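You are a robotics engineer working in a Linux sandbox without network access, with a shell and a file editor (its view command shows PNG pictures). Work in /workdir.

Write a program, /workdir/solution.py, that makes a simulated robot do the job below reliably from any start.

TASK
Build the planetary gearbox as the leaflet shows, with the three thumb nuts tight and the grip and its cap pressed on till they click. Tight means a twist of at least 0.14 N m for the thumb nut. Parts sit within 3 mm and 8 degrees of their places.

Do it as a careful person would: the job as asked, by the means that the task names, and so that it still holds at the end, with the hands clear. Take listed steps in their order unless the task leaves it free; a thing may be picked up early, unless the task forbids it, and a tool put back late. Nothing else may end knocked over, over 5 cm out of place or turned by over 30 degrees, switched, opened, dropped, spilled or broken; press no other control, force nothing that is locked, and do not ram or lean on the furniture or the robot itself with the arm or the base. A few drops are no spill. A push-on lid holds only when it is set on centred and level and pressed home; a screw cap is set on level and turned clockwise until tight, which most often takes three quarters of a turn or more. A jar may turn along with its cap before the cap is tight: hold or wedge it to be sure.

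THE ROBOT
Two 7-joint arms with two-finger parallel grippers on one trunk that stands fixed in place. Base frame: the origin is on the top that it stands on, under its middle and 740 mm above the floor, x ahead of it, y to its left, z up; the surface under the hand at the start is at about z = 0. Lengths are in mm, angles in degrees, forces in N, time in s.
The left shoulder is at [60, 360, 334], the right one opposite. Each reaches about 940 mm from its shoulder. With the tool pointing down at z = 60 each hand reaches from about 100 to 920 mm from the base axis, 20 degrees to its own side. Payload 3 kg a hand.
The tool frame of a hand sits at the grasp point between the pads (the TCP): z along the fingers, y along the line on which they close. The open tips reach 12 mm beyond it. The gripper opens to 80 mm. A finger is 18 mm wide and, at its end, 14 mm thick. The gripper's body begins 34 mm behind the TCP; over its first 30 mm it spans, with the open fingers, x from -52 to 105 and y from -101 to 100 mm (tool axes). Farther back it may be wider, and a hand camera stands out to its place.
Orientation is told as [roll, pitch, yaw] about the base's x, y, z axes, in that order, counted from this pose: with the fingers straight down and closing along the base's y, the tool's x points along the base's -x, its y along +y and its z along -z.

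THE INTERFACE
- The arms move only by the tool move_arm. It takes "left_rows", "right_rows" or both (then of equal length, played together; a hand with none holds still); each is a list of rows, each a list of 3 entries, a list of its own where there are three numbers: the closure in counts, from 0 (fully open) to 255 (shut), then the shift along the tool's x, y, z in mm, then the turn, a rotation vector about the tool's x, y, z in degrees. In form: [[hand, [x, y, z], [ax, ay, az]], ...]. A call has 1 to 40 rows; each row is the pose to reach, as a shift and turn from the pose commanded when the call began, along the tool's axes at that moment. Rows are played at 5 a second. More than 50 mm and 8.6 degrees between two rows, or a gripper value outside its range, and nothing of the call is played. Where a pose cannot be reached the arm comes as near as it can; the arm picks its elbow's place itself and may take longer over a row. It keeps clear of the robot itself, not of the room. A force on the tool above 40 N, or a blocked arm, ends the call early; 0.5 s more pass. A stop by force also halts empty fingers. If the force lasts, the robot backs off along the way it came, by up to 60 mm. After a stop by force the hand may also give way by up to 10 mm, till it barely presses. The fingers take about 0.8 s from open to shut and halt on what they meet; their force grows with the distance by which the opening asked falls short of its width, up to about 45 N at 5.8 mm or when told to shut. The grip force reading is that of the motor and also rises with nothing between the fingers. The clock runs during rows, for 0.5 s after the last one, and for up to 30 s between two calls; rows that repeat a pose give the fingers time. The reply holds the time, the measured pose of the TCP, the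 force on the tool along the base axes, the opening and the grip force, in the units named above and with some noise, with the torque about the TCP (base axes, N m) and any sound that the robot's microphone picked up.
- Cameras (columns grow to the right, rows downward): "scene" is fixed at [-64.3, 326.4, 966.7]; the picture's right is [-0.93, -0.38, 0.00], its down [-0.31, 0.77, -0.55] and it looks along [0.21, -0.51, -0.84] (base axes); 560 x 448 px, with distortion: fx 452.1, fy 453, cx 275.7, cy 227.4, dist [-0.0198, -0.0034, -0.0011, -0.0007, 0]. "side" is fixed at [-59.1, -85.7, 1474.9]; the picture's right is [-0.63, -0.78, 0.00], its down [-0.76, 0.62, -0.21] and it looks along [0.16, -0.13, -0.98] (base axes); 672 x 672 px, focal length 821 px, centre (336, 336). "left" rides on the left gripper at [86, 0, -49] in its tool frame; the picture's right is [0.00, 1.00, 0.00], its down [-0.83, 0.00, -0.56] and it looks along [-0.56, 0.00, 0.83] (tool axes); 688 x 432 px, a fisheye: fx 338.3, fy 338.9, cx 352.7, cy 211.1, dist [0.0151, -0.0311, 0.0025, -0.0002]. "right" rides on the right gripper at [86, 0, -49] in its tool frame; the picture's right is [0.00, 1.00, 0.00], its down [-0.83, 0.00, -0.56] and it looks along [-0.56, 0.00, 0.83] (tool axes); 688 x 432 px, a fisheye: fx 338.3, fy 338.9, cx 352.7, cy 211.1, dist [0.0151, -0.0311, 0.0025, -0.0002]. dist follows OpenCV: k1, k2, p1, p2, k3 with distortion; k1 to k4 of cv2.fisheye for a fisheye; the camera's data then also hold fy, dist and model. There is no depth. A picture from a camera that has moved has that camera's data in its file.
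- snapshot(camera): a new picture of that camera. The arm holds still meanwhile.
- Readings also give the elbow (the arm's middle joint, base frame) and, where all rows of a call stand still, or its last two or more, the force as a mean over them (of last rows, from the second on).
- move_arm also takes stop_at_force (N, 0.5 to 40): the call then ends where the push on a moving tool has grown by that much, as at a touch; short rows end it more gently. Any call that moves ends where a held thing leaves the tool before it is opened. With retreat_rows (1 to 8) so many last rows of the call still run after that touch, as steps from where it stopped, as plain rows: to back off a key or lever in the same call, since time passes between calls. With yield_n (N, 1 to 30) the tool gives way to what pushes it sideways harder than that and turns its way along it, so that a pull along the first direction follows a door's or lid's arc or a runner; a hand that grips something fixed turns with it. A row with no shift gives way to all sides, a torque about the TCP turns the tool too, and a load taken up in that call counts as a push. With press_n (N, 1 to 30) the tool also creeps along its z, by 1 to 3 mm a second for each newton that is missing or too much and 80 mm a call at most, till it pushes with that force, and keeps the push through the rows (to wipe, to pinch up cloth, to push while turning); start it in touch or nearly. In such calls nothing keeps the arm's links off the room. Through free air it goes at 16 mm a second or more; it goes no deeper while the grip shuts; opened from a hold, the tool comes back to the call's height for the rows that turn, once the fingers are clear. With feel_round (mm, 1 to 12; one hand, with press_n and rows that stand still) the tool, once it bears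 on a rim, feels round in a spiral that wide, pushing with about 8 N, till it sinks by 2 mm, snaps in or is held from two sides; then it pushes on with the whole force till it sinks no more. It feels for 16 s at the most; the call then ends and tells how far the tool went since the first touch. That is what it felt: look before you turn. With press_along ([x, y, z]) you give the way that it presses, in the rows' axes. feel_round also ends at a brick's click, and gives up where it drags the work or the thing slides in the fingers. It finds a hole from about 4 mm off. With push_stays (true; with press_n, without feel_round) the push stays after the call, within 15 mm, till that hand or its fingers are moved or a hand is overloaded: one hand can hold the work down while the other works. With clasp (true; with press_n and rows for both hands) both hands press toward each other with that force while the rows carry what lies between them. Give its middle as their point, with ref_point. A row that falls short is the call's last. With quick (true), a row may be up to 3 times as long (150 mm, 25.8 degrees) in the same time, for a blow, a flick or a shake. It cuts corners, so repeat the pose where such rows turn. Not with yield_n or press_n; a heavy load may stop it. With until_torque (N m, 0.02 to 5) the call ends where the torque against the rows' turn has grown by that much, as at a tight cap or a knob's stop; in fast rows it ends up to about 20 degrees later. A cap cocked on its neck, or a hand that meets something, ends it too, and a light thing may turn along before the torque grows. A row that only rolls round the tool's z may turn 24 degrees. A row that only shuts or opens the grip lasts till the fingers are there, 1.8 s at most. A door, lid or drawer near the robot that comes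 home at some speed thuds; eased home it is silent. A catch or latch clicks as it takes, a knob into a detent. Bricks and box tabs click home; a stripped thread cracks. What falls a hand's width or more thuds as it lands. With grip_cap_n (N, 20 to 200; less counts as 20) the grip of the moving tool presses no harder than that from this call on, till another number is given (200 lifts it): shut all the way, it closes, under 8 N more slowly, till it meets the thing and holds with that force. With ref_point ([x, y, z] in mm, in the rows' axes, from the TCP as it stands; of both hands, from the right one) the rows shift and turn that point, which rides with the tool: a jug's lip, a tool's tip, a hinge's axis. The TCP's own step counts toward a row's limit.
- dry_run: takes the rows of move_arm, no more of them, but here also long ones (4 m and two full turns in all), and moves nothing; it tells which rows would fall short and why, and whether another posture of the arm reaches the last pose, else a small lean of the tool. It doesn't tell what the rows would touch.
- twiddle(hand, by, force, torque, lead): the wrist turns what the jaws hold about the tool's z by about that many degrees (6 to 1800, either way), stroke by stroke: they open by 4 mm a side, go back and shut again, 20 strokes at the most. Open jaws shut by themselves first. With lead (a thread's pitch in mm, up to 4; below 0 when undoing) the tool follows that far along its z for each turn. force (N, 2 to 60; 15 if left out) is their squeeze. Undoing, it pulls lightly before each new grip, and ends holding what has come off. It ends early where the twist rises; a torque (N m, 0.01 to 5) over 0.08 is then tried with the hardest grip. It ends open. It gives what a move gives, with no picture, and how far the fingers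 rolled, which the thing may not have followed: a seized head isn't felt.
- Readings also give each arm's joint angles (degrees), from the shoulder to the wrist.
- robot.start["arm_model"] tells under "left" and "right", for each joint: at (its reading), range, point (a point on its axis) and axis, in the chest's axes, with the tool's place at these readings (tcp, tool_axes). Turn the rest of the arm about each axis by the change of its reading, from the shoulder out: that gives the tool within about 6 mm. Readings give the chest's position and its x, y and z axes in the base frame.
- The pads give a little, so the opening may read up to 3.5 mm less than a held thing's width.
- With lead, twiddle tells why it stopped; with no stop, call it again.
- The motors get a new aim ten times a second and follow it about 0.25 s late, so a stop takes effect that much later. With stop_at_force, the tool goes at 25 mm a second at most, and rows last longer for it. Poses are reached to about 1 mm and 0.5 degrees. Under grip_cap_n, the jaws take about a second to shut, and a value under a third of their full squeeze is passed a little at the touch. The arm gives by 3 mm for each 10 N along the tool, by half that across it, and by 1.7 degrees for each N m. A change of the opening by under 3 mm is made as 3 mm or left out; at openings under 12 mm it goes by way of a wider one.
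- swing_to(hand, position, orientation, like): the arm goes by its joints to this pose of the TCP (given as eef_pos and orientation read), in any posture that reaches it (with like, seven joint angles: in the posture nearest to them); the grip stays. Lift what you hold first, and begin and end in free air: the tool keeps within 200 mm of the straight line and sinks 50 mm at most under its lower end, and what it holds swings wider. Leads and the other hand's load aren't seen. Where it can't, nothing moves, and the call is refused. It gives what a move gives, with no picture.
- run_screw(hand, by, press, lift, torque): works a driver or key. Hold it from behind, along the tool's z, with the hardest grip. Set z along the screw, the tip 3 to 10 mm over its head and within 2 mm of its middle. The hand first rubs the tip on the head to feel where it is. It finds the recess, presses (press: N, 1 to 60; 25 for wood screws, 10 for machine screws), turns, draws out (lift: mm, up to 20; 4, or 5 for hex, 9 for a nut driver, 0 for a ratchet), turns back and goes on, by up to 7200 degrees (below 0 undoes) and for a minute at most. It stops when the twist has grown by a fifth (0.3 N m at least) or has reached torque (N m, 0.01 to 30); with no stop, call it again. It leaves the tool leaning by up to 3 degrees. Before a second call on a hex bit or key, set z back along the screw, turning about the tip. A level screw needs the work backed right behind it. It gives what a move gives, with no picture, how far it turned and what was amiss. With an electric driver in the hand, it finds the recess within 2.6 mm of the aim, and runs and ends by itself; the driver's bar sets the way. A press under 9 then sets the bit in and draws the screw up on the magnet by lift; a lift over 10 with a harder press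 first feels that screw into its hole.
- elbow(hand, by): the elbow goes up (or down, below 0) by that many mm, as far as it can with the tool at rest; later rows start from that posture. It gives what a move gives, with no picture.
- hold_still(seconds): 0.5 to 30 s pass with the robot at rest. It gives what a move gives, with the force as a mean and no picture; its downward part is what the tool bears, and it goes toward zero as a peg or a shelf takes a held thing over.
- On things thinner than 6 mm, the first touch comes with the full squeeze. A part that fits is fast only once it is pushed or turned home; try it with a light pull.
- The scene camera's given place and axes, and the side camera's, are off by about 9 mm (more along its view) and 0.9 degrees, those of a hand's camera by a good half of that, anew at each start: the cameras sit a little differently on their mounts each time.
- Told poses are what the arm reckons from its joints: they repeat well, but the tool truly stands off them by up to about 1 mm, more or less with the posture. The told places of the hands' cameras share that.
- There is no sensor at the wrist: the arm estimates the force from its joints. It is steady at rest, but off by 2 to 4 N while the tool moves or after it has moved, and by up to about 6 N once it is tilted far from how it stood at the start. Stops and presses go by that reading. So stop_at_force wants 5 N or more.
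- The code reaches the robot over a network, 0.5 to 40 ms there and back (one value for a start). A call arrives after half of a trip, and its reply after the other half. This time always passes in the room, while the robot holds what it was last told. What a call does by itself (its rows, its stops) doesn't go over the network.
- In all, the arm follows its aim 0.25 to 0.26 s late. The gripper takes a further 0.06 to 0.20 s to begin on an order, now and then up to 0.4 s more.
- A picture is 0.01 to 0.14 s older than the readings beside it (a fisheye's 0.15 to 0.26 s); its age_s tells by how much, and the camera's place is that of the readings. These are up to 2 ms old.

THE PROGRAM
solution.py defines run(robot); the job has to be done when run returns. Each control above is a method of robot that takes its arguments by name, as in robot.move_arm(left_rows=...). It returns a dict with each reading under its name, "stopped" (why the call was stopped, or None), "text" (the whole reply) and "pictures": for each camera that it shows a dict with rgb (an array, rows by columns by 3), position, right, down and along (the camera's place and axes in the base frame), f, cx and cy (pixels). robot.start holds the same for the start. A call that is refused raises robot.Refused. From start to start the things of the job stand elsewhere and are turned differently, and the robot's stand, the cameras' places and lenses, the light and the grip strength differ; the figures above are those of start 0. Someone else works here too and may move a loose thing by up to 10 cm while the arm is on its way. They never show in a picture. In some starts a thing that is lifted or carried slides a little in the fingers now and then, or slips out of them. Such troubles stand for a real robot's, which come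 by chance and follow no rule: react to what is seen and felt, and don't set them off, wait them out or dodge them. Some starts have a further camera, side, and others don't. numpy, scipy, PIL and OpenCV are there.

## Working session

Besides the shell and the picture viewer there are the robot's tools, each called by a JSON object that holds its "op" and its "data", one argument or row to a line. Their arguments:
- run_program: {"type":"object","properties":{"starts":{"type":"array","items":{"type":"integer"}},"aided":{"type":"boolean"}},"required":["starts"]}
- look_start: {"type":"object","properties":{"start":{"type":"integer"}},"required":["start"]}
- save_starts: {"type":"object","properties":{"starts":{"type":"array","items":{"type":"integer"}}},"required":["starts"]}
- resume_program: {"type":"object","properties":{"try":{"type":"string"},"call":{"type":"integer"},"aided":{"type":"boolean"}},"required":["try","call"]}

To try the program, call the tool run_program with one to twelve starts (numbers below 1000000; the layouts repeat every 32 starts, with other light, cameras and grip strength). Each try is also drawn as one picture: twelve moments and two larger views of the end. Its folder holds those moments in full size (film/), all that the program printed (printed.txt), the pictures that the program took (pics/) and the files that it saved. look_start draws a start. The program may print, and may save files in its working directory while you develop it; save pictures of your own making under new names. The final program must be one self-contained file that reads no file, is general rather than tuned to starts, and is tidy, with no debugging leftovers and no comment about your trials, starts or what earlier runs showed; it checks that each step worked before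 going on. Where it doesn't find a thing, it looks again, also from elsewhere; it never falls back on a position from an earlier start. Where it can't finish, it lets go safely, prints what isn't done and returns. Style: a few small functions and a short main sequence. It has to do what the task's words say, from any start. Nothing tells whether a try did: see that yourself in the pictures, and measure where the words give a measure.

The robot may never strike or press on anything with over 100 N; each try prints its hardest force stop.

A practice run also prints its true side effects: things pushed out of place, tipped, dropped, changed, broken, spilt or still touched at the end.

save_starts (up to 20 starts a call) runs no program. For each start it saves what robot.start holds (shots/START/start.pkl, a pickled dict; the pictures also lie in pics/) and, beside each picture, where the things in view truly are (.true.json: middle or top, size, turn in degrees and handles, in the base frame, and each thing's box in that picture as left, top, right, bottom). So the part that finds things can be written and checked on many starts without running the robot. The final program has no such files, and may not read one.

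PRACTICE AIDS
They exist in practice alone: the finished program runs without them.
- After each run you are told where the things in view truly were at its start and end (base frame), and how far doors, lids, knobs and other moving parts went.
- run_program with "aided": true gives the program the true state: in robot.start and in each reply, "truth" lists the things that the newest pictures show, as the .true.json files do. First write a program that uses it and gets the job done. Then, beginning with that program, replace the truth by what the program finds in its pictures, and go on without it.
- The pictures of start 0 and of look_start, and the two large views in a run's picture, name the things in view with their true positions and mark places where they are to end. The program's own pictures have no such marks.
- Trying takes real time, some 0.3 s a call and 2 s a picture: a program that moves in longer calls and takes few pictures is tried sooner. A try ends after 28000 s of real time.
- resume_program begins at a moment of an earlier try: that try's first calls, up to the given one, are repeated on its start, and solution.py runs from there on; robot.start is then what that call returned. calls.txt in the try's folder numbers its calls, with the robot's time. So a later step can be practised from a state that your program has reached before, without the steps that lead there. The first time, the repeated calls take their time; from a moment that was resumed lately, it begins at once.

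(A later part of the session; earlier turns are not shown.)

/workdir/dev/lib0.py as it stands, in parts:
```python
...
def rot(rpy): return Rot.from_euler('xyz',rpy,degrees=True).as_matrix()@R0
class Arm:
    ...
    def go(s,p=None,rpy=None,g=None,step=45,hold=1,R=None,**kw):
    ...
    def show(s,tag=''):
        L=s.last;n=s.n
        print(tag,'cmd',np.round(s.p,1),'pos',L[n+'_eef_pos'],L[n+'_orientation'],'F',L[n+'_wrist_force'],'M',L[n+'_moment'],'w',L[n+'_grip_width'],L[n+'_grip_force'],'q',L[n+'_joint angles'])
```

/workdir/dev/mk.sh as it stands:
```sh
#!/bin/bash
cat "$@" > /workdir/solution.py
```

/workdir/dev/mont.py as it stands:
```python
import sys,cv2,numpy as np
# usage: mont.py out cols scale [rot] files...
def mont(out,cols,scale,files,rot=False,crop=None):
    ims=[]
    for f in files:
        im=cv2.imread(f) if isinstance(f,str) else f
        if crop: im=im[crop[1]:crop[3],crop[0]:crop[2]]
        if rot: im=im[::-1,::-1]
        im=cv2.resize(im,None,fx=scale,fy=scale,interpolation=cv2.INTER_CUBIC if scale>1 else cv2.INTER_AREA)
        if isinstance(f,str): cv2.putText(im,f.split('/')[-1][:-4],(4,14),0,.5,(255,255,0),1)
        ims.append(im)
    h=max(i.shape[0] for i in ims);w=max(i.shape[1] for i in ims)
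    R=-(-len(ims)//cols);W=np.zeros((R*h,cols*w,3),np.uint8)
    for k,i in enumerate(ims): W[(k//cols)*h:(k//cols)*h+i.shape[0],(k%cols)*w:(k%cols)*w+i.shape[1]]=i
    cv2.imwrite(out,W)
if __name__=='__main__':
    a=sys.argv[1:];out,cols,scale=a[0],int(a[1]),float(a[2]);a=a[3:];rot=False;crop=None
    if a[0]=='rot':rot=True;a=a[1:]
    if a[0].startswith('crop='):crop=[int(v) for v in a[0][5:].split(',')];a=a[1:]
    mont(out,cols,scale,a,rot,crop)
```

View /tmp/a.png

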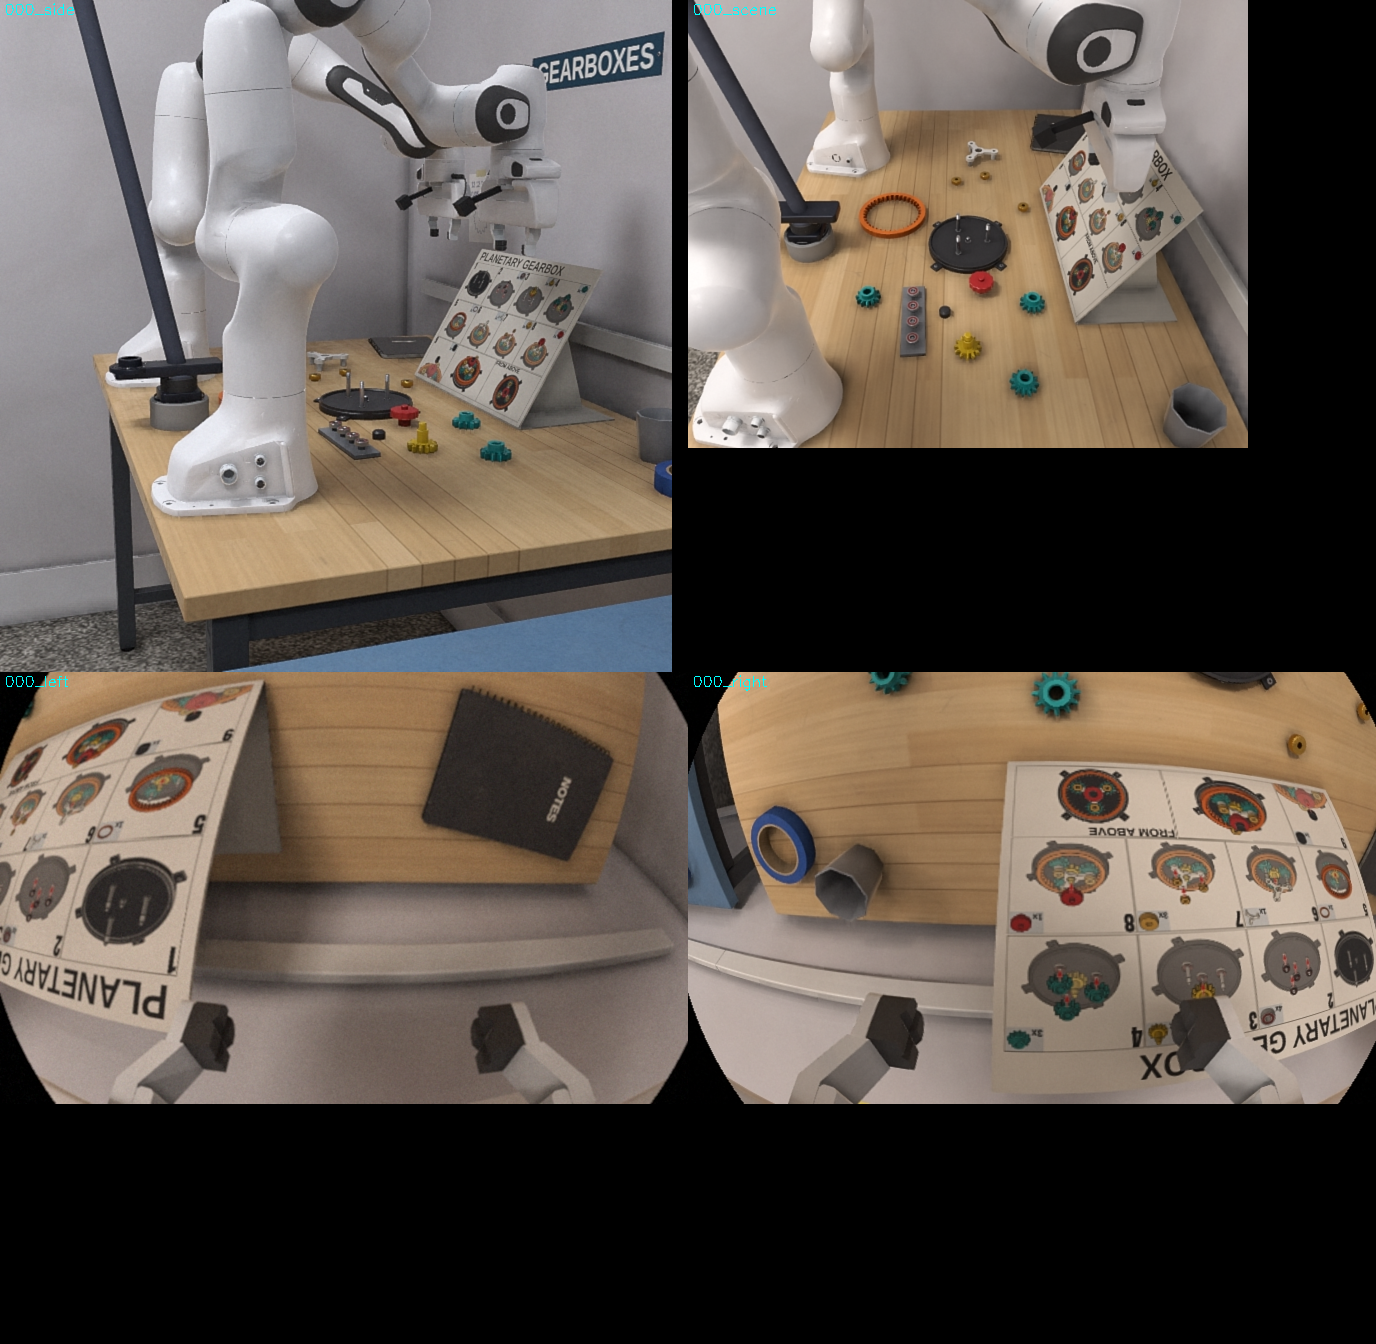

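```bash
cd /workdir/dev; cat >> lib0.py <<'E'
LOG=[]
def snap(robot,cam,tag=''):
    r=robot.snapshot(camera=cam)
    p=r['pictures'][cam]
    LOG.append(dict(tag=tag,cam=cam,pic=p,read={k:v for k,v in r.items() if k not in('pictures',)}))
    return p
def save(): pickle.dump(LOG,open('log.pkl','wb'))
CAM=np.array([86,0,-49.]); ALONG=np.array([-.5616,0,.8274])
def aim(target,dist,rpy):
    Rm=rot(rpy); return np.array(target)-Rm@ALONG*dist-Rm@CAM
E
cat > cam.py <<'E'
import numpy as np,cv2
def project(c,P):
    P=np.asarray(P,float); Q=(P-c['position'])@np.array([c['right'],c['down'],c['along']]).T
    x,y,z=Q[...,0],Q[...,1],Q[...,2]
    d=c.get('dist',np.zeros(5))
    if c.get('model')=='fisheye':
        r=np.hypot(x,y)+1e-12;t=np.arctan2(r,z);s=t*(1+d[0]*t**2+d[1]*t**4+d[2]*t**6+d[3]*t**8)/r
        u,v=x*s,y*s
    else:
        x,y=x/z,y/z;r2=x*x+y*y;s=1+d[0]*r2+d[1]*r2**2+d[4]*r2**3
        u=x*s+2*d[2]*x*y+d[3]*(r2+2*x*x);v=y*s+d[2]*(r2+2*y*y)+2*d[3]*x*y
    return np.stack([u*c['f']+c['cx'],v*c.get('fy',c['f'])+c['cy']],-1)
def ray(c,uv):
    uv=np.asarray(uv,float);u=(uv[...,0]-c['cx'])/c['f'];v=(uv[...,1]-c['cy'])/c.get('fy',c['f'])
    d=c.get('dist',np.zeros(5))
    if c.get('model')=='fisheye':
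        r=np.hypot(u,v)+1e-12;t=r.copy()
        for _ in range(12): t=r/(1+d[0]*t**2+d[1]*t**4+d[2]*t**6+d[3]*t**8)
        Q=np.stack([u/r*np.sin(t),v/r*np.sin(t),np.cos(t)],-1)
    else:
        r2=u*u+v*v;s=1+d[0]*r2+d[1]*r2**2;Q=np.stack([u/s,v/s,np.ones_like(u)],-1)
    return Q@np.array([c['right'],c['down'],c['along']])
def onplane(c,uv,z):
    d=ray(c,uv);return c['position']+d*((z-c['position'][2])/d[...,2])[...,None]
E
python3 - <<'E'
import pickle
from cam import *
s=pickle.load(open('../shots/23/start.pkl','rb'))
print(onplane(s['pictures']['scene'],[969-688,243],12))
E
```

```text
[342.49789405   8.1933152   12.        ]
```

```bash
cd /workdir/dev; cat > e2.py <<'E'
def run(robot):
    L=Arm(robot,'left'); R=Arm(robot,'right')
    B=np.array([342,8,12.])
    def dry(A,p,rpy):
        Rm=rot(rpy);d=A.R.T@(np.array(p)-A.p); a=Rot.from_matrix(A.R.T@Rm).as_rotvec(degrees=True)
        t=time.time()
        r=robot.dry_run(**{A.n+'_rows':[[0,list(d),list(a)]]}); print('DRY',p,rpy,{k:v for k,v in r.items()},round(time.time()-t,1))
    L.go([450,350,330],[0,0,0])
    R.go([400,-200,300],[0,0,0])
    dry(R,[340,0,100],[0,0,0])
    dry(R,[172,-368,10],[0,0,0])
    dry(R,[86,-13,15],[0,0,0])
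    dry(R,[86,-13,15],[0,0,170])
    dry(R,[450,350,330],[0,0,0])
    dry(R,[340,0,-50],[0,0,0])
    for A,sg in((R,-1),(L,1)):
        A.go([350,sg*100,230],[0,0,0])
        for yaw in (0,-50,-100,-50,50,100):
            A.go([B[0],B[1],130],[0,0,yaw],hold=2); A.show('spin'); snap(robot,A.n,'spin')
        for yaw in (100,50,0,-50,-100):
            A.go(aim(B,200,[0,25,yaw]),[0,25,yaw],hold=2); A.show('tilt'); snap(robot,A.n,'tilt')
        A.go([B[0],B[1],130],[0,0,-50])
        for d in ([0,0,90],[50,0,130],[0,50,130],[0,-50,130],[-50,0,130],[0,0,200]):
            A.go([B[0]+d[0],B[1]+d[1],d[2]],[0,0,0],hold=2); A.show('shift'); snap(robot,A.n,'shift')
        for g in (60,128,190,255,0):
            A.go([300,sg*330,200],g=g,hold=5); A.show('grip'); snap(robot,A.n,'grip')
        A.go([400,sg*380,330])
    save()
E
./mk.sh lib0.py e2.py
```

```text
(no output)
```

{"op": "run_program", "data": {
  "starts": [23]
}}

```text
start 23: the program ran to its end; ended at 112 s after 102 calls; force stops 0; side effects: none; picture: runs/004_start23/film.png
truly, at the start (base frame, mm): skate bearing middle [231.0, -149.0, 19.0], turned -87.0 degrees; skate bearing middle [234.0, -185.0, 19.0], turned -87.0 degrees; skate bearing middle [236.0, -221.0, 19.0], turned -87.0 degrees; skate bearing middle [238.0, -257.0, 19.0], turned -87.0 degrees; sun gear middle [334.0, -269.0, 23.0], turned 57.0 degrees; planet gear middle [425.0, -339.0, 12.0], turned -56.0 degrees; planet gear middle [144.0, -151.0, 12.0], turned -130.0 degrees; planet gear middle [459.0, -170.0, 12.0], turned 49.0 degrees; ring gear middle [166.0, 101.0, 8.0], turned 71.0 degrees; three-armed bridge middle [371.0, 364.0, 13.0], turned 26.0 degrees; thumb nut middle [474.0, 123.0,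 7.0], turned -44.0 degrees; thumb nut middle [389.0, 257.0, 7.0], turned -110.0 degrees; thumb nut middle [315.0, 234.0, 7.0], turned 90.0 degrees; hand grip middle [363.0, -128.0, 18.0], turned -161.0 degrees; centre cap middle [293.0, -188.0, 8.0], turned -140.0 degrees; gearbox leaflet middle [624.0, -6.0, 133.0], turned -89.0 degrees
truly, at the end (base frame, mm): skate bearing middle [231.0, -149.0, 19.0], turned -87.0 degrees; skate bearing middle [234.0, -185.0, 19.0], turned -87.0 degrees; skate bearing middle [236.0, -221.0, 19.0], turned -87.0 degrees; skate bearing middle [238.0, -257.0, 19.0], turned -87.0 degrees; sun gear middle [334.0, -269.0, 23.0], turned 57.0 degrees; planet gear middle [425.0, -339.0, 12.0], turned -56.0 degrees; planet gear middle [144.0, -151.0, 12.0], turned -130.0 degrees; planet gear middle [459.0, -170.0, 12.0], turned 49.0 degrees; ring gear middle [166.0, 101.0, 8.0], turned 71.0 degrees; three-armed bridge middle [371.0, 364.0, 13.0], turned 26.0 degrees; thumb nut middle [474.0, 123.0, 7.0], turned -44.0 degrees; thumb nut middle [389.0, 257.0, 7.0], turned -110.0 degrees; thumb nut middle [315.0, 234.0, 7.0], turned 90.0 degrees; hand grip middle [363.0, -128.0, 18.0], turned -161.0 degrees; centre cap middle [293.0, -188.0, 8.0], turned -140.0 degrees; bearing holder middle [235.0, -203.0, 10.0], turned -87.0 degrees
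58.6, 28.0, 128.4] [-0.1, 24.8, 50.0] F [1.4, -2.6, -1.1] M [-0.03, -0.03, 0.01] w 79.9 0.1 q [108.0, 16.3, -64.3, 143.4, 61.2, 46.3, 44.3]
tilt cmd [367.4   8.  128.7] pos [367.3, 8.5, 128.6] [0.0, 25.0, 0.2] F [-0.9, -0.1, 0.8] M [-0.16, -0.17, 0.08] w 79.9 0.2 q [97.1, 26.2, -54.7, 128.1, 42.0, 65.1, 13.7]
tilt cmd [358.3 -11.4 128.7] pos [358.1, -11.5, 128.4] [-0.2, 24.8, -50.1] F [0.6, -0.7, -0.3] M [-0.03, 0.07, 0.09] w 79.9 0.1 q [98.8, 29.0, -49.4, 121.8, 22.9, 66.8, -16.1]
tilt cmd [337.6 -17.  128.7] pos [337.7, -16.7, 128.3] [0.1, 24.9, -100.0] F [0.9, -2.7, 1.8] M [0.18, 0.09, 0.07] w 79.9 0.0 q [99.7, 20.3, -41.0, 130.2, -4.0, 53.3, -38.7]
shift cmd [342.   8.  90.] pos [342.3, 8.1, 89.9] [0.1, 0.0, 0.1] F [0.9, -0.7, 1.4] M [0.01, 0.15, 0.17] w 79.9 0.1 q [102.1, 18.9, -45.7, 144.9, 32.6, 25.3, 28.1]
shift cmd [392.   8. 130.] pos [391.9, 7.9, 130.1] [0.1, 0.0, 0.1] F [1.2, -1.7, -0.2] M [-0.08, 0.07, -0.08] w 79.9 0.1 q [102.8, 17.4, -53.5, 139.7, 26.4, 32.6, 28.0]
shift cmd [342.  58. 130.] pos [342.4, 57.7, 129.3] [0.1, 0.0, 0.1] F [0.9, -0.1, 0.5] M [0.03, -0.13, 0.04] w 79.9 0.0 q [115.7, 2.4, -67.8, 153.8, 5.0, 25.4, 43.5]
shift cmd [342. -42. 130.] pos [342.0, -42.1, 129.3] [0.1, 0.0, 0.1] F [3.0, -0.2, 0.8] M [-0.12, 0.38, 0.07] w 79.9 0.0 q [109.7, 18.7, -52.2, 138.1, 27.4, 33.3, 35.6]
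shift cmd [292.   8. 130.] pos [292.3, 8.3, 129.7] [0.1, 0.0, 0.1] F [1.9, -1.7, -0.6] M [0.2, 0.0, -0.06] w 79.9 0.0 q [123.0, 4.7, -64.7, 152.3, 9.5, 26.1, 49.8]
shift cmd [342.   8. 200.] pos [342.3, 8.8, 199.8] [0.1, 0.0, 0.1] F [1.8, -0.3, -0.8] M [-0.19, 0.11, -0.02] w 79.9 0.0 q [117.3, -10.6, -67.1, 145.3, -15.3, 39.9, 62.5]
grip cmd [300. 330. 200.] pos [303.9, 304.9, 199.7] [0.1, 0.0, 0.0] F [1.0, -2.1, 0.2] M [0.19, 0.07, 0.02] w 61.0 0.0 q [-40.9, -87.2, 68.6, 173.7, 68.4, 89.4, -35.0]
grip cmd [300. 330. 200.] pos [303.8, 304.9, 199.7] [0.1, 0.0, 0.1] F [1.1, -2.3, 0.3] M [0.24, 0.1, 0.01] w 40.1 0.1 q [-41.1, -87.6, 68.8, 173.6, 68.6, 89.8, -35.1]
grip cmd [300. 330. 200.] pos [303.8, 304.9, 199.7] [0.1, 0.0, 0.1] F [1.2, -2.2, 0.3] M [0.23, 0.1, 0.0] w 19.9 0.1 q [-41.1, -87.6, 68.8, 173.6, 68.6, 89.8, -35.1]
grip cmd [300. 330. 200.] pos [303.8, 304.9, 199.7] [0.1, 0.0, 0.1] F [1.2, -2.3, 0.4] M [0.24, 0.1, 0.01] w 0.0 27.2 q [-41.1, -87.6, 68.8, 173.6, 68.6, 89.8, -35.1]
grip cmd [300. 330. 200.] pos [303.8, 304.9, 199.6] [0.1, 0.0, 0.1] F [1.1, -2.3, 0.3] M [0.24, 0.09, 0.0] w 79.7 0.0 q [-41.1, -87.6, 68.8, 173.6, 68.6, 89.8, -35.1]
```

```bash
cd /workdir/runs/004_start23; ls; grep -E "DRY|STOP" printed.txt | cut -c1-900; grep -E "^spin|^grip" printed.txt | cut -c1-200 | head -12
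```

```text
calls.txt
film
film.png
log.pkl
pics
printed.txt
solution.py
DRY [340, 0, 100] [0, 0, 0] {'stopped': None, 'text': 'every row is in reach', 'every row is in reach': '', 'pictures': {}} 0.1
DRY [172, -368, 10] [0, 0, 0] {'stopped': None, 'text': "right hand would fall short: row 1 (row 1: the arm would meet the robot's body; short by 229.0 mm and 0.0 degrees; no clear posture reaches the last pose from here)", 'right hand would fall short': "row 1 (row 1: the arm would meet the robot's body; short by 229.0 mm and 0.0 degrees; no clear posture reaches the last pose from here)", 'pictures': {}} 0.3
DRY [86, -13, 15] [0, 0, 0] {'stopped': None, 'text': "right hand would fall short: row 1 (row 1: the arm would meet the robot's body; short by 51.0 mm and 0.0 degrees; no clear posture reaches the last pose from here; it does with the tool turned by [0.0, 30.0, 0.0] degrees about the base axes)", 'right hand would fall short': "row 1 (row 1: the arm would meet the robot's body; short by 51.0 mm and 0.0 degrees; no clear posture reaches the last pose from here; it does with the tool turned by [0.0, 30.0, 0.0] degrees about the base axes)", 'pictures': {}} 0.4
DRY [86, -13, 15] [0, 0, 170] {'stopped': None, 'text': 'every row is in reach', 'every row is in reach': '', 'pictures': {}} 0.1
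DRY [450, 350, 330] [0, 0, 0] {'stopped': None, 'text': 'right hand would fall short: row 1 (row 1: the arm would meet the other arm; short by 140.0 mm and 0.0 degrees; no clear posture reaches the last pose from here)', 'right hand would fall short': 'row 1 (row 1: the arm would meet the other arm; short by 140.0 mm and 0.0 degrees; no clear posture reaches the last pose from here)', 'pictures': {}} 0.4
DRY [340, 0, -50] [0, 0, 0] {'stopped': None, 'text': 'every row is in reach', 'every row is in reach': '', 'pictures': {}} 0.1
spin cmd [342.   8. 130.] pos [341.5, 7.8, 129.8] [0.1, 0.0, -0.1] F [0.5, -0.3, -0.5] M [-0.13, 0.0, -0.04] w 79.9 0.1 q [25.7, 8.1, 25.9, 144.6, -7.5, 28.2, 58.0]
spin cmd [342.   8. 130.] pos [341.5, 7.5, 130.0] [0.1, 0.0, -49.9] F [1.1, 0.0, -2.1] M [0.02, 0.08, -0.01] w 79.9 0.0 q [31.3, 7.7, 20.5, 144.7, -5.7, 28.1, 106.6]
spin cmd [342.   8. 130.] pos [341.7, 8.0, 130.3] [-0.2, 0.1, -99.6] F [1.4, -0.4, -1.1] M [0.06, 0.07, 0.01] w 79.9 0.0 q [130.2, 30.0, -73.3, 141.2, 48.2, 40.2, 118.4]
spin cmd [342.   8. 130.] pos [342.4, 8.2, 130.3] [-0.1, 0.1, -49.9] F [1.4, -0.7, -0.7] M [-0.03, 0.16, 0.09] w 79.9 0.0 q [125.1, 22.9, -68.5, 142.2, 38.9, 35.5, 74.8]
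spin cmd [342.   8. 130.] pos [341.2, 8.2, 130.0] [-0.3, 0.1, 50.0] F [1.2, -0.3, -0.7] M [0.1, 0.02, 0.12] w 79.9 0.1 q [105.7, 12.0, -50.6, 144.0, 18.3, 29.7, -10.4]
spin cmd [342.   8. 130.] pos [341.4, 8.0, 129.8] [0.1, 0.2, 99.9] F [0.5, 0.0, -1.3] M [0.0, 0.01, -0.01] w 79.9 0.0 q [97.1, 10.2, -42.6, 144.2, 14.1, 29.2, -57.3]
grip cmd [ 300. -330.  200.] pos [303.1, -304.9, 200.1] [-0.2, 0.0, 0.0] F [1.9, -0.1, -0.7] M [0.01, 0.21, 0.17] w 61.0 0.1 q [-40.7, -87.1, 68.3, 173.8, 68.0, 89.3, -34.9]
grip cmd [ 300. -330.  200.] pos [303.0, -304.8, 200.1] [-0.2, 0.0, 0.0] F [1.9, -0.2, -0.8] M [0.0, 0.2, 0.18] w 40.1 0.0 q [-40.6, -87.0, 68.3, 173.8, 68.0, 89.2, -34.9]
grip cmd [ 300. -330.  200.] pos [303.0, -304.9, 200.1] [-0.1, 0.0, 0.0] F [1.9, -0.2, -0.8] M [0.01, 0.2, 0.16] w 19.9 0.1 q [-40.6, -87.0, 68.3, 173.8, 68.0, 89.2, -34.9]
grip cmd [ 300. -330.  200.] pos [303.0, -304.9, 200.0] [-0.2, 0.0, 0.0] F [1.9, -0.3, -0.8] M [0.04, 0.2, 0.17] w 0.0 27.3 q [-40.6, -87.0, 68.3, 173.8, 68.0, 89.2, -34.9]
grip cmd [ 300. -330.  200.] pos [303.0, -304.9, 200.0] [-0.2, 0.0, 0.0] F [1.9, -0.2, -0.8] M [0.02, 0.2, 0.18] w 79.9 0.0 q [-40.6, -86.9, 68.3, 173.8, 68.0, 89.2, -34.9]
spin cmd [342.   8. 130.] pos [341.7, 8.0, 129.1] [0.0, 0.0, 0.0] F [0.7, -0.7, -0.3] M [-0.16, 0.18, 0.18] w 79.9 0.0 q [16.9, 7.0, 33.2, 146.9, -8.3, 27.4, 57.3]
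```

```bash
cd /workdir/dev; python3 - <<'E'
import pickle,cv2,numpy as np
from mont import mont
L=pickle.load(open('../runs/004_start23/log.pkl','rb'))
print([(i,l['cam'][0],l['tag']) for i,l in enumerate(L)])
g=lambda i:L[i]['pic']['rgb'][...,::-1].copy()
mont('/tmp/a.png',2,1.3,[g(0),g(11),g(8),g(18),g(20),g(40)],rot=True)
from scipy.spatial.transform import Rotation as Rot
R0=np.diag([-1.,1,-1])
for l in L[:6]+L[22:26]:
    n=l['cam'];p=l['pic'];R=Rot.from_euler('xyz',l['read'][n+'_orientation'],degrees=True).as_matrix()@R0
    print(np.round(R.T@(p['position']-l['read'][n+'_eef_pos']),2),np.round(R.T@p['right'],4),np.round(R.T@p['along'],4))
E
```

```text
[(0, 'r', 'spin'), (1, 'r', 'spin'), (2, 'r', 'spin'), (3, 'r', 'spin'), (4, 'r', 'spin'), (5, 'r', 'spin'), (6, 'r', 'tilt'), (7, 'r', 'tilt'), (8, 'r', 'tilt'), (9, 'r', 'tilt'), (10, 'r', 'tilt'), (11, 'r', 'shift'), (12, 'r', 'shift'), (13, 'r', 'shift'), (14, 'r', 'shift'), (15, 'r', 'shift'), (16, 'r', 'shift'), (17, 'r', 'grip'), (18, 'r', 'grip'), (19, 'r', 'grip'), (20, 'r', 'grip'), (21, 'r', 'grip'), (22, 'l', 'spin'), (23, 'l', 'spin'), (24, 'l', 'spin'), (25, 'l', 'spin'), (26, 'l', 'spin'), (27, 'l', 'spin'), (28, 'l', 'tilt'), (29, 'l', 'tilt'), (30, 'l', 'tilt'), (31, 'l', 'tilt'), (32, 'l', 'tilt'), (33, 'l', 'shift'), (34, 'l', 'shift'), (35, 'l', 'shift'), (36, 'l', 'shift'), (37, 'l', 'shift'), (38, 'l', 'shift'), (39, 'l', 'grip'), (40, 'l', 'grip'), (41, 'l', 'grip'), (42, 'l', 'grip'), (43, 'l', 'grip')]Traceback (most recent call last):
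  File "<stdin>", line 10, in <module>
KeyError: 'right_orientation'
```

View /tmp/a.png

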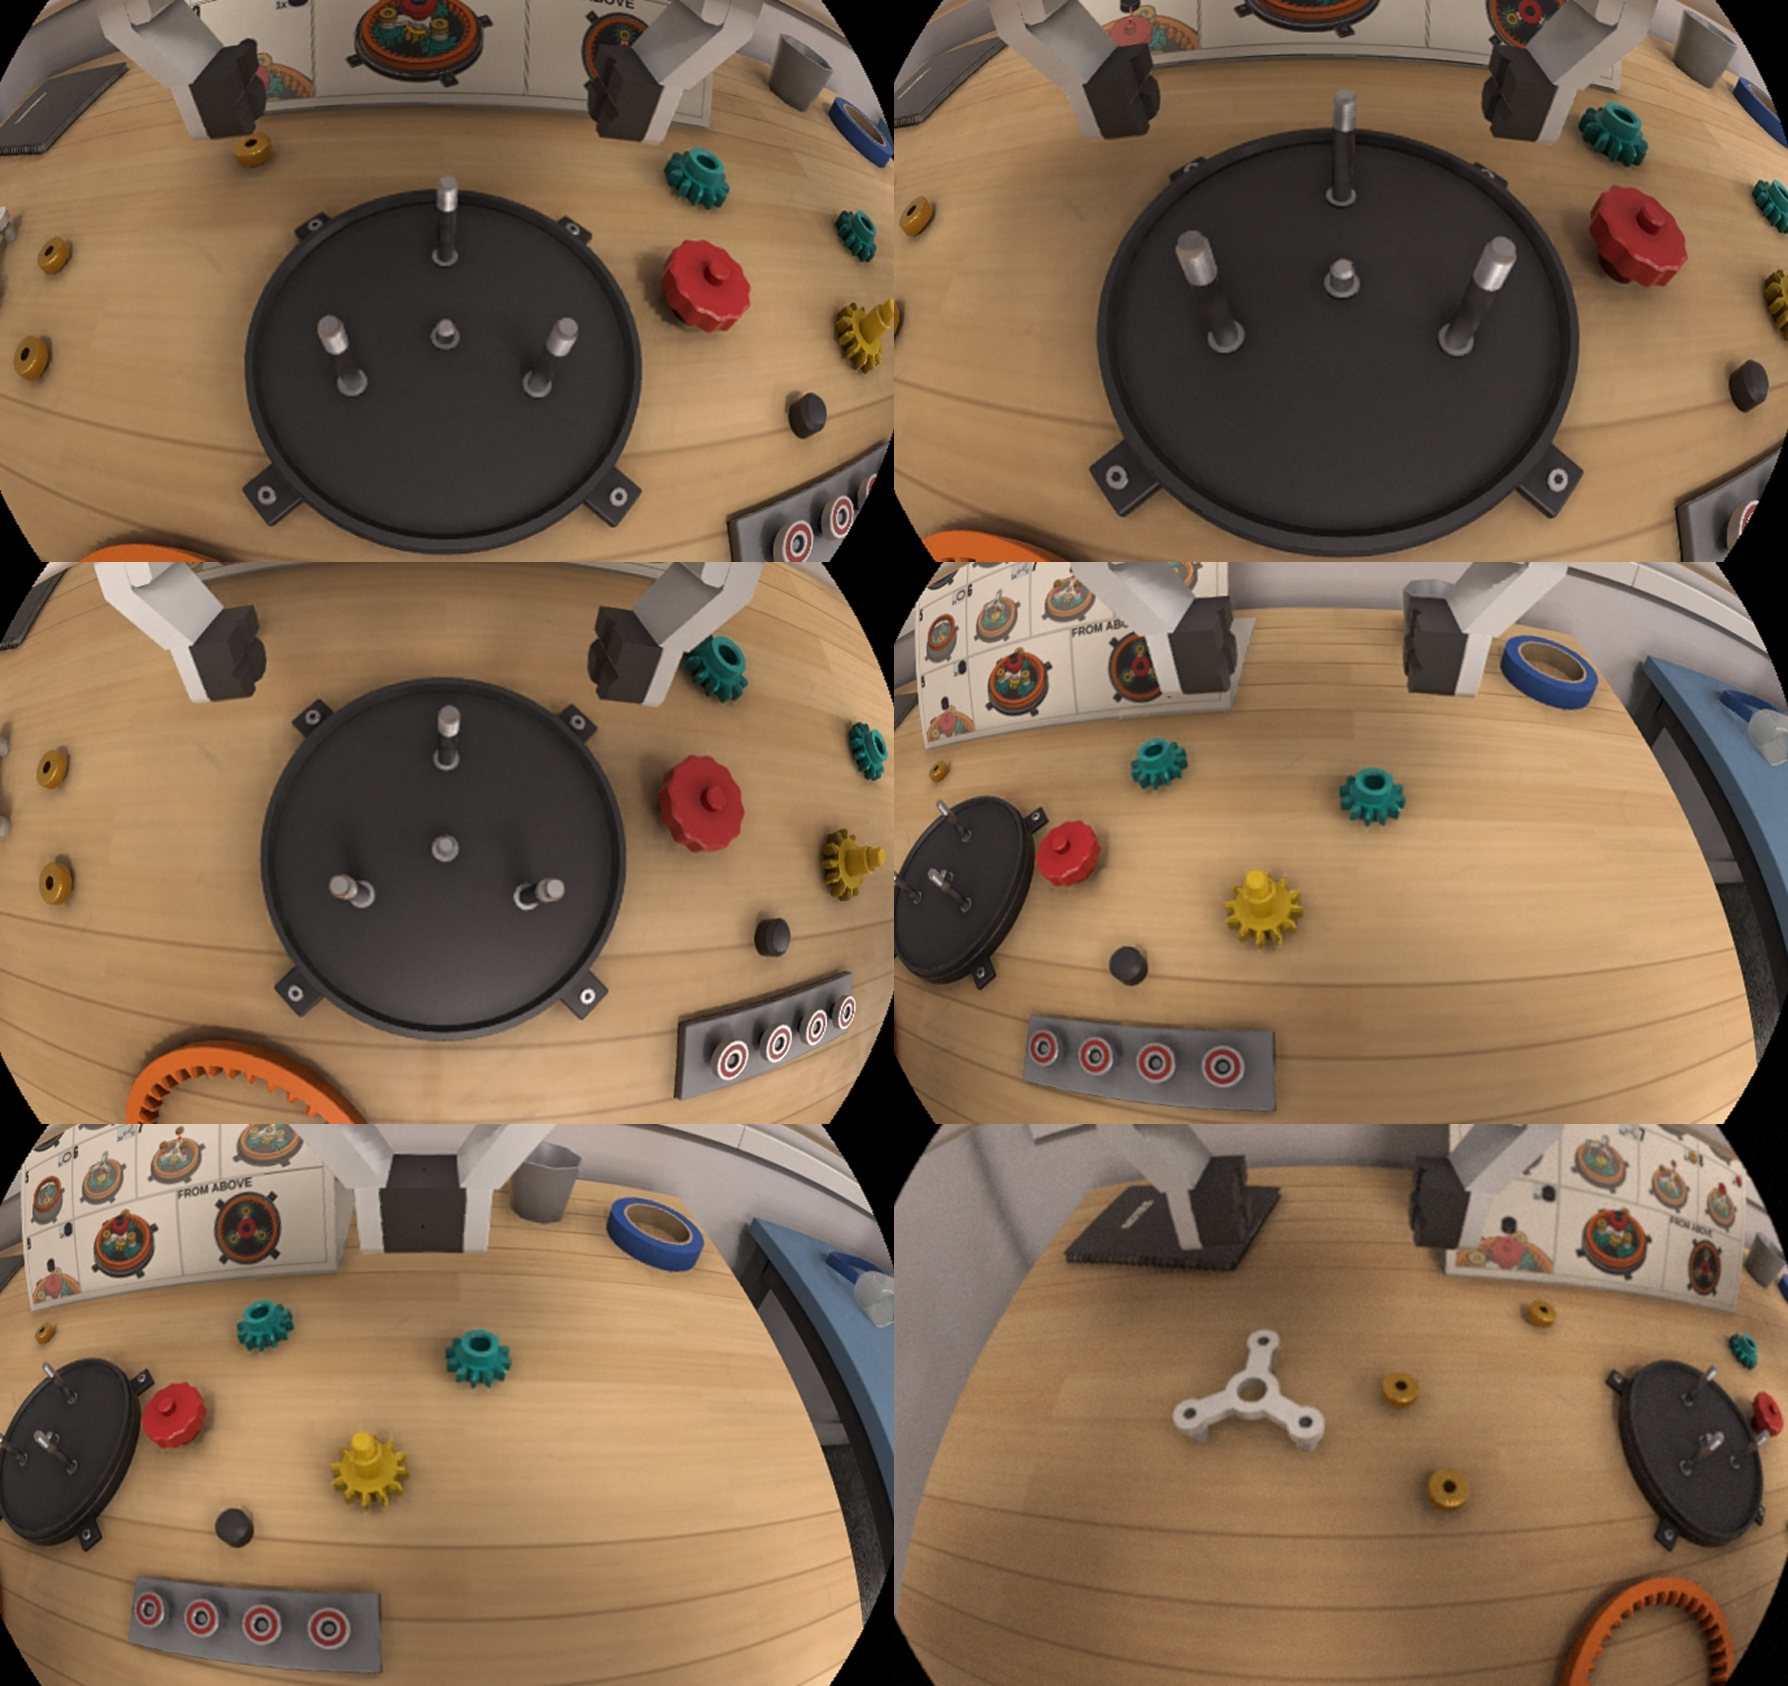

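```bash
cd /workdir/dev; cat > ba.py <<'E'
import pickle,cv2,numpy as np
from cam import *
from scipy.spatial.transform import Rotation as Rot
from scipy.optimize import least_squares
from scipy import ndimage as ndi
np.set_printoptions(suppress=True,precision=3,linewidth=160)
def fix(c,x):
    A=np.array([c['right'],c['down'],c['along']]).T
    U,_,V=np.linalg.svd(A);A=U@V
    B=A@Rot.from_rotvec(x[3:],degrees=True).as_matrix()
    return dict(c,position=c['position']+A@x[:3],right=B[:,0],down=B[:,1],along=B[:,2])
def ortho(c,ctr,half,res,z=None):
    g=np.arange(-half,half+1e-6,res);X,Y=np.meshgrid(g,g,indexing='ij')
    P=np.stack([X+ctr[0],Y+ctr[1],np.full_like(X,ctr[2])],-1)
    uv=project(c,P).astype(np.float32)
    return cv2.remap(c['rgb'].astype(np.float32),uv[...,0],uv[...,1],cv2.INTER_CUBIC,borderValue=0),g
def ringfind(c,ctr,prof,R,search,chan):
    res=.1 if search<2 else .25
    im,g=ortho(c,ctr,R+search,res);im=chan(im)
    t=np.arange(-R,R+1e-6,res);r=np.hypot(*np.meshgrid(t,t));T=prof(r).astype(np.float32);M=(r<R).astype(np.float32)
    m=cv2.matchTemplate(im.astype(np.float32),T,cv2.TM_CCOEFF_NORMED,mask=M);m=np.nan_to_num(m,posinf=0)
    i,j=np.unravel_index(m.argmax(),m.shape)
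    def sub(a,b,c_): return .5*(a-c_)/(a-2*b+c_+1e-12)
    di=sub(*m[i-1:i+2,j]) if 0<i<len(m)-1 else 0;dj=sub(*m[i,j-1:j+2]) if 0<j<len(m)-1 else 0
    P=np.array([ctr[0]-search+(i+di)*res,ctr[1]-search+(j+dj)*res,ctr[2]])
    return project(c,P),m.max()
sg=lambda d:1/(1+np.exp(-d/.3))
screw=lambda r:sg(r-1.3)*sg(3.2-r)
seal=lambda r:sg(r-6)*sg(9-r)
if __name__=='__main__':
  L=pickle.load(open('../runs/004_start23/log.pkl','rb'))
  for name,idx in(('right',range(0,17)),('left',range(22,39))):
    x=np.zeros(6)
    pts=np.array([[342+94*np.cos(a),8+94*np.sin(a),6] for a in np.radians([45,135,225,315])]+[[231,-149,22],[234,-185,22]],float)
    for it,search in enumerate((10,4,1.5,1.5)):
        obs=[]
        for i in idx:
            c=fix(L[i]['pic'],x)
            for k,P in enumerate(pts):
                uv=project(c,P)
                if not(25<uv[0]<660 and 12<uv[1]<420):continue
                if k<4: uv,s=ringfind(c,P,screw,5,search,lambda im:im[...,2])
                else: uv,s=ringfind(c,P,seal,10.5,search,lambda im:(im[...,0]-im[...,1]))
                if s>.82: obs.append((i,k,uv,s))
        def res(v):
            P=v[6:].reshape(-1,3);cs={i:fix(L[i]['pic'],v[:6]) for i in idx}
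            return np.concatenate([project(cs[i],P[k])-uv for i,k,uv,s in obs]+[(P-pts).ravel()*.01])
        r=least_squares(res,np.r_[x,pts.ravel()],loss='soft_l1',f_scale=.7);x=r.x[:6];pts=r.x[6:].reshape(-1,3)
        print(name,len(obs),x,'rms',np.sqrt(np.mean(r.fun**2)))
    print(pts); print('sides',[round(np.linalg.norm(pts[k]-pts[(k+1)%4]),2) for k in range(4)],np.linalg.norm(pts[4]-pts[5]))
    # per view translation
    for i in idx:
        o=[q for q in obs if q[0]==i]
        if len(o)<3: continue
        c=fix(L[i]['pic'],x)
        f=lambda t:np.concatenate([project(c,pts[k]+t)-uv for _,k,uv,s in o])
        r=least_squares(f,np.zeros(3));print(i,L[i]['tag'],len(o),r.x,'rms %.2f'%np.sqrt(np.mean(r.fun**2)))
    pickle.dump((x,pts,obs),open(f'cal23_{name}.pkl','wb'))
E
python3 ba.py
```

```text
right 29 [-2.885 -2.908  2.853 -0.274  0.057 -0.821] rms 0.20592632093190685
right 37 [-2.834 -2.595  3.557 -0.197  0.051 -0.892] rms 0.2855378836445442
right 38 [-2.896 -2.603  3.503 -0.204  0.068 -0.891] rms 0.28756030340007643
right 38 [-2.891 -2.601  3.508 -0.204  0.066 -0.891] rms 0.28751694283294893
[[ 408.468   74.468    6.   ]
 [ 271.711   68.477    7.29 ]
 [ 271.888  -67.361    6.706]
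 [ 408.468  -58.468    6.   ]
 [ 231.768 -148.252   21.677]
 [ 233.86  -184.56    21.307]]
sides [np.float64(136.89), np.float64(135.84), np.float64(136.87), np.float64(132.94)] 36.36997231453375
0 spin 4 [ 0.267 -0.031 -0.007] rms 0.08
1 spin 3 [0.332 0.151 0.37 ] rms 0.03
3 spin 3 [-0.446  0.273  0.046] rms 0.14
6 tilt 3 [0.071 0.14  0.093] rms 0.06
8 tilt 4 [0.075 0.089 0.047] rms 0.14
9 tilt 4 [0.071 0.161 0.033] rms 0.06
16 shift 3 [-0.091  0.031  0.291] rms 0.08
left 26 [-0.231 -5.967 -2.138  0.202  0.082 -0.555] rms 0.15940510842717365
left 43 [-0.347 -5.712 -1.362  0.247  0.073 -0.555] rms 0.21349620204542788
left 46 [-0.265 -5.857 -1.354  0.236  0.052 -0.545] rms 0.21605039761287015
left 45 [-0.279 -5.809 -1.382  0.241  0.053 -0.552] rms 0.21255679924610557
[[ 408.323   68.983    6.717]
 [ 272.278   68.187    7.181]
 [ 272.651  -67.735    7.089]
 [ 408.562  -67.298    7.331]
 [ 232.405 -148.821   21.992]
 [ 234.66  -184.932   21.903]]
sides [np.float64(136.05), np.float64(135.92), np.float64(135.91), np.float64(136.28)] 36.18136539314372
22 spin 4 [ 0.237  0.125 -0.022] rms 0.08
23 spin 3 [ 0.084  0.023 -0.179] rms 0.09
25 spin 3 [-0.079 -0.035 -0.052] rms 0.07
28 tilt 5 [-0.027  0.208  0.043] rms 0.10
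29 tilt 3 [-0.228 -0.188  0.206] rms 0.06
30 tilt 4 [-0.189 -0.032 -0.171] rms 0.07
31 tilt 5 [-0.008 -0.164 -0.017] rms 0.06
32 tilt 4 [ 0.078 -0.04   0.009] rms 0.08
38 shift 3 [-0.119 -0.381 -0.242] rms 0.03
```

```bash
cd /workdir/dev
cat > e3.py <<'E'
def run(robot):
    L=Arm(robot,'left'); R=Arm(robot,'right')
    L.go([450,450,330],[0,0,0])
    R.go([400,-200,300],[0,0,0])
    def views(tag,T,d=115,yaws=(0,60),zs=0):
        T=np.array(T,float)
        R.go([R.p[0],R.p[1],170])
        R.go([T[0],T[1],170],[0,0,0])
        for yaw in yaws:
            for pitch,dd in((0,d),(30,d+25)):
                R.go(aim(T,dd,[0,pitch,yaw]),[0,pitch,yaw],hold=2); snap(robot,'right',tag)
            R.go([T[0],T[1],T[2]+35+zs],[0,0,yaw],hold=2); snap(robot,'right',tag)
    views('bearing',[231,-149,22]); views('cap',[293,-188,15]); views('sun',[334,-269,25],zs=15); views('planet',[459,-170,20]); views('grip',[363,-128,30],zs=5)
    views('nut',[315,234,14],yaws=(50,100)); views('bridge',[371,364,26],yaws=(50,100)) if 0 else None
    views('post',[340,0,45],zs=15)
    views('ring',[166+40,101,15],d=140,yaws=(50,))
    R.go([R.p[0],R.p[1],250]); R.go([400,-300,250],[0,0,0])
    # left hand shows the undersides
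    show=np.array([400,-40,260.])
    Rv=rot([0,-56,90])
    cam=show+np.array([0,-135,0]); pr=cam-Rv@CAM
    for tag,T,z,yaw in(('bearing',[231,-149],25,0),('cap',[293,-188],16,0),('sun',[334,-269],38,0),('planet',[459,-170],27,0),('grip',[363,-128],32,0),('nut',[315,234],15,-30),('bridge',[371,364],30,-30)):
        R.go([400,-520,330],[0,0,0]) if tag not in('nut','bridge') else None
        yaw=yaw if tag!='bearing' else -87+0
        yaw=max(yaw,-87)
        if tag in('nut',): L.go([T[0]+30,T[1]-50,200],[0,0,yaw])
        L.go([T[0],T[1],160],[0,0,yaw],g=0 if tag in('grip','bridge') else 100)
        if tag=='bridge':
            for y2 in(0,-60):
                L.go(aim([371,364,26],130,[0,0,y2]),[0,0,y2],hold=2); snap(robot,'left','bridgetop')
                L.go(aim([371,364,26],150,[0,30,y2]),[0,30,y2],hold=2); snap(robot,'left','bridgetop')
            break
        L.go([T[0],T[1],z+20],hold=1); L.go([T[0],T[1],z],hold=2,stop_at_force=8); snap(robot,'left',tag+'_pre')
        L.go(g=255,hold=5,grip_cap_n=30); L.show(tag)
        L.go([T[0],T[1],160],hold=2); snap(robot,'left',tag+'_held')
        L.go(show+[0,40,0],[0,0,0]); L.go(show,[-90,0,0])
        R.go(pr+[0,-60,0],R=Rv); R.go(pr,R=Rv,hold=2); snap(robot,'right',tag+'_under')
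        L.go(show,[-60,0,0],hold=2); snap(robot,'right',tag+'_under')
        L.go(show,[-90,0,0],hold=2); L.go(show,[-90,0,40],hold=2); snap(robot,'right',tag+'_under')
        R.go(pr+[0,-100,0]); R.go([400,-520,330],[0,0,0])
        L.go([T[0],T[1],160],[0,0,yaw]); L.go([T[0],T[1],z+15]); L.go([T[0],T[1],z],stop_at_force=8); L.go(g=0 if tag=='grip' else 100,hold=4); L.go([T[0],T[1],160])
        save()
    save()
E
./mk.sh lib0.py e3.py
```

```text
(no output)
```

{"op": "run_program", "data": {
  "starts": [23]
}}

```text
start 23: the program ran to its end; ended at 366 s after 269 calls; force stops 2, the hardest at 47 N; side effects: none; picture: runs/005_start23/film.png
truly, at the start (base frame, mm): skate bearing middle [231.0, -149.0, 19.0], turned -87.0 degrees; skate bearing middle [234.0, -185.0, 19.0], turned -87.0 degrees; skate bearing middle [236.0, -221.0, 19.0], turned -87.0 degrees; skate bearing middle [238.0, -257.0, 19.0], turned -87.0 degrees; sun gear middle [334.0, -269.0, 23.0], turned 57.0 degrees; planet gear middle [425.0, -339.0, 12.0], turned -56.0 degrees; planet gear middle [144.0, -151.0, 12.0], turned -130.0 degrees; planet gear middle [459.0, -170.0, 12.0], turned 49.0 degrees; ring gear middle [166.0, 101.0, 8.0], turned 71.0 degrees; three-armed bridge middle [371.0, 364.0, 13.0], turned 26.0 degrees; thumb nut middle [474.0, 123.0, 7.0], turned -44.0 degrees; thumb nut middle [389.0, 257.0, 7.0], turned -110.0 degrees; thumb nut middle [315.0, 234.0, 7.0], turned 90.0 degrees; hand grip middle [363.0, -128.0, 18.0], turned -161.0 degrees; centre cap middle [293.0, -188.0, 8.0], turned -140.0 degrees; gearbox leaflet middle [624.0, -6.0, 133.0], turned -89.0 degrees
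truly, at the end (base frame, mm): skate bearing middle [271.0, -144.0, 4.0], turned 82.0 degrees; skate bearing middle [234.0, -185.0, 19.0], turned -87.0 degrees; skate bearing middle [236.0, -221.0, 19.0], turned -87.0 degrees; skate bearing middle [238.0, -257.0, 19.0], turned -87.0 degrees; sun gear middle [334.0, -269.0, 23.0], turned 57.0 degrees; planet gear middle [425.0, -339.0, 12.0], turned -56.0 degrees; planet gear middle [144.0, -151.0, 12.0], turned -130.0 degrees; planet gear middle [459.0, -170.0, 12.0], turned 49.0 degrees; ring gear middle [166.0, 101.0, 8.0], turned 71.0 degrees; three-armed bridge middle [329.0, 361.0, 13.0], turned 8.0 degrees; thumb nut middle [474.0, 123.0, 7.0], turned -44.0 degrees; thumb nut middle [389.0, 257.0, 7.0], turned -110.0 degrees; thumb nut middle [359.0, 206.0, 7.0], turned 90.0 degrees; hand grip middle [363.0, -128.0, 18.0], turned -161.0 degrees; centre cap middle [293.0, -188.0, 8.0], turned -140.0 degrees; notebook middle [620.0, 480.0, 7.0], turned -12.0 degrees
STOP stopped in row 9 (right hand): the force on the tool passed its limit at 47 N (the readings are from after the stop); the commanded pose is now the measured one
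bearing cmd [ 231. -149.   25.] pos [230.8, -149.1, 24.1] [0.1, -0.1, -86.8] F [-0.3, -0.5, 0.2] M [-0.04, -0.17, 0.12] w 20.9 28.0 q [49.0, 33.8, 19.4, 126.5, -27.9, 23.5, 4.3]
cap cmd [ 293. -188.   16.] pos [255.0, -173.8, 49.3] [-16.9, -16.0, -56.5] F [0.9, -0.3, 1.4] M [-0.03, -0.08, 0.14] w 0.0 27.0 q [35.1, 50.4, 41.8, 99.6, 142.1, -24.9, -146.1]
sun cmd [ 334. -269.   38.] pos [185.6, -124.5, 205.9] [1.1, -43.0, -48.1] F [5.5, -0.8, 1.3] M [-0.01, 0.44, -0.18] w 0.0 18.4 q [155.1, 30.3, -68.5, 128.6, 157.0, -10.2, -108.7]
planet cmd [ 459. -170.   27.] pos [359.7, -154.5, 222.5] [6.7, -40.1, -51.1] F [4.2, -0.4, 2.2] M [-0.06, 0.24, 0.02] w 0.0 27.3 q [97.3, 23.8, -29.3, 110.5, 144.5, -16.1, -123.5]
grip cmd [ 363. -128.   32.] pos [397.7, 125.5, 263.7] [45.1, -57.0, -57.7] F [3.4, -2.1, 1.4] M [-0.2, 0.06, 0.25] w 0.0 27.7 q [-24.2, -71.9, 95.5, 156.7, 146.4, 7.9, -86.0]
nut cmd [315. 234.  15.] pos [496.1, 194.4, 310.2] [49.5, -68.2, -105.6] F [4.7, -0.4, 1.1] M [-0.01, -0.18, -0.16] w 0.0 26.9 q [80.6, -46.8, -66.4, 151.7, 120.1, 14.0, -186.9]
STOP stopped in row 4 (left hand): the force on the tool passed its limit at 40 N (the readings are from after the stop); the commanded pose is now the measured one
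STOP stopped in row 9 (left hand): the force on the tool changed by as much as was asked; the commanded pose now lies on the row's line, as far along as the tool got
```

```bash
cd /workdir/dev; python3 - <<'E'
import pickle,cv2,numpy as np
from mont import mont
L=pickle.load(open('../runs/005_start23/log.pkl','rb'))
print([(i,l['tag']) for i,l in enumerate(L)][:52:3])
g=lambda i:L[i]['pic']['rgb'][...,::-1].copy()
idx=[0,1,2,6,7,8,12,13,14,18,19,20,24,25,26,30,31,32,36,37,38]
ims=[]
for i in idx:
    cy=211 if i%3!=2 else 290
    ims.append(g(i)[cy-90:cy+90,262:442])
mont('/tmp/a.png',6,1.8,ims,rot=True)
ii=[i for i,l in enumerate(L) if l['tag'].startswith('bearing_')]
mont('/tmp/b.png',2,1.0,[g(i) for i in ii[:4]],rot=True)
E
```

```text
[(0, 'bearing'), (3, 'bearing'), (6, 'cap'), (9, 'cap'), (12, 'sun'), (15, 'sun'), (18, 'planet'), (21, 'planet'), (24, 'grip'), (27, 'grip'), (30, 'nut'), (33, 'nut'), (36, 'post'), (39, 'post'), (42, 'ring'), (45, 'bearing_pre'), (48, 'bearing_under'), (51, 'cap_held')]
```

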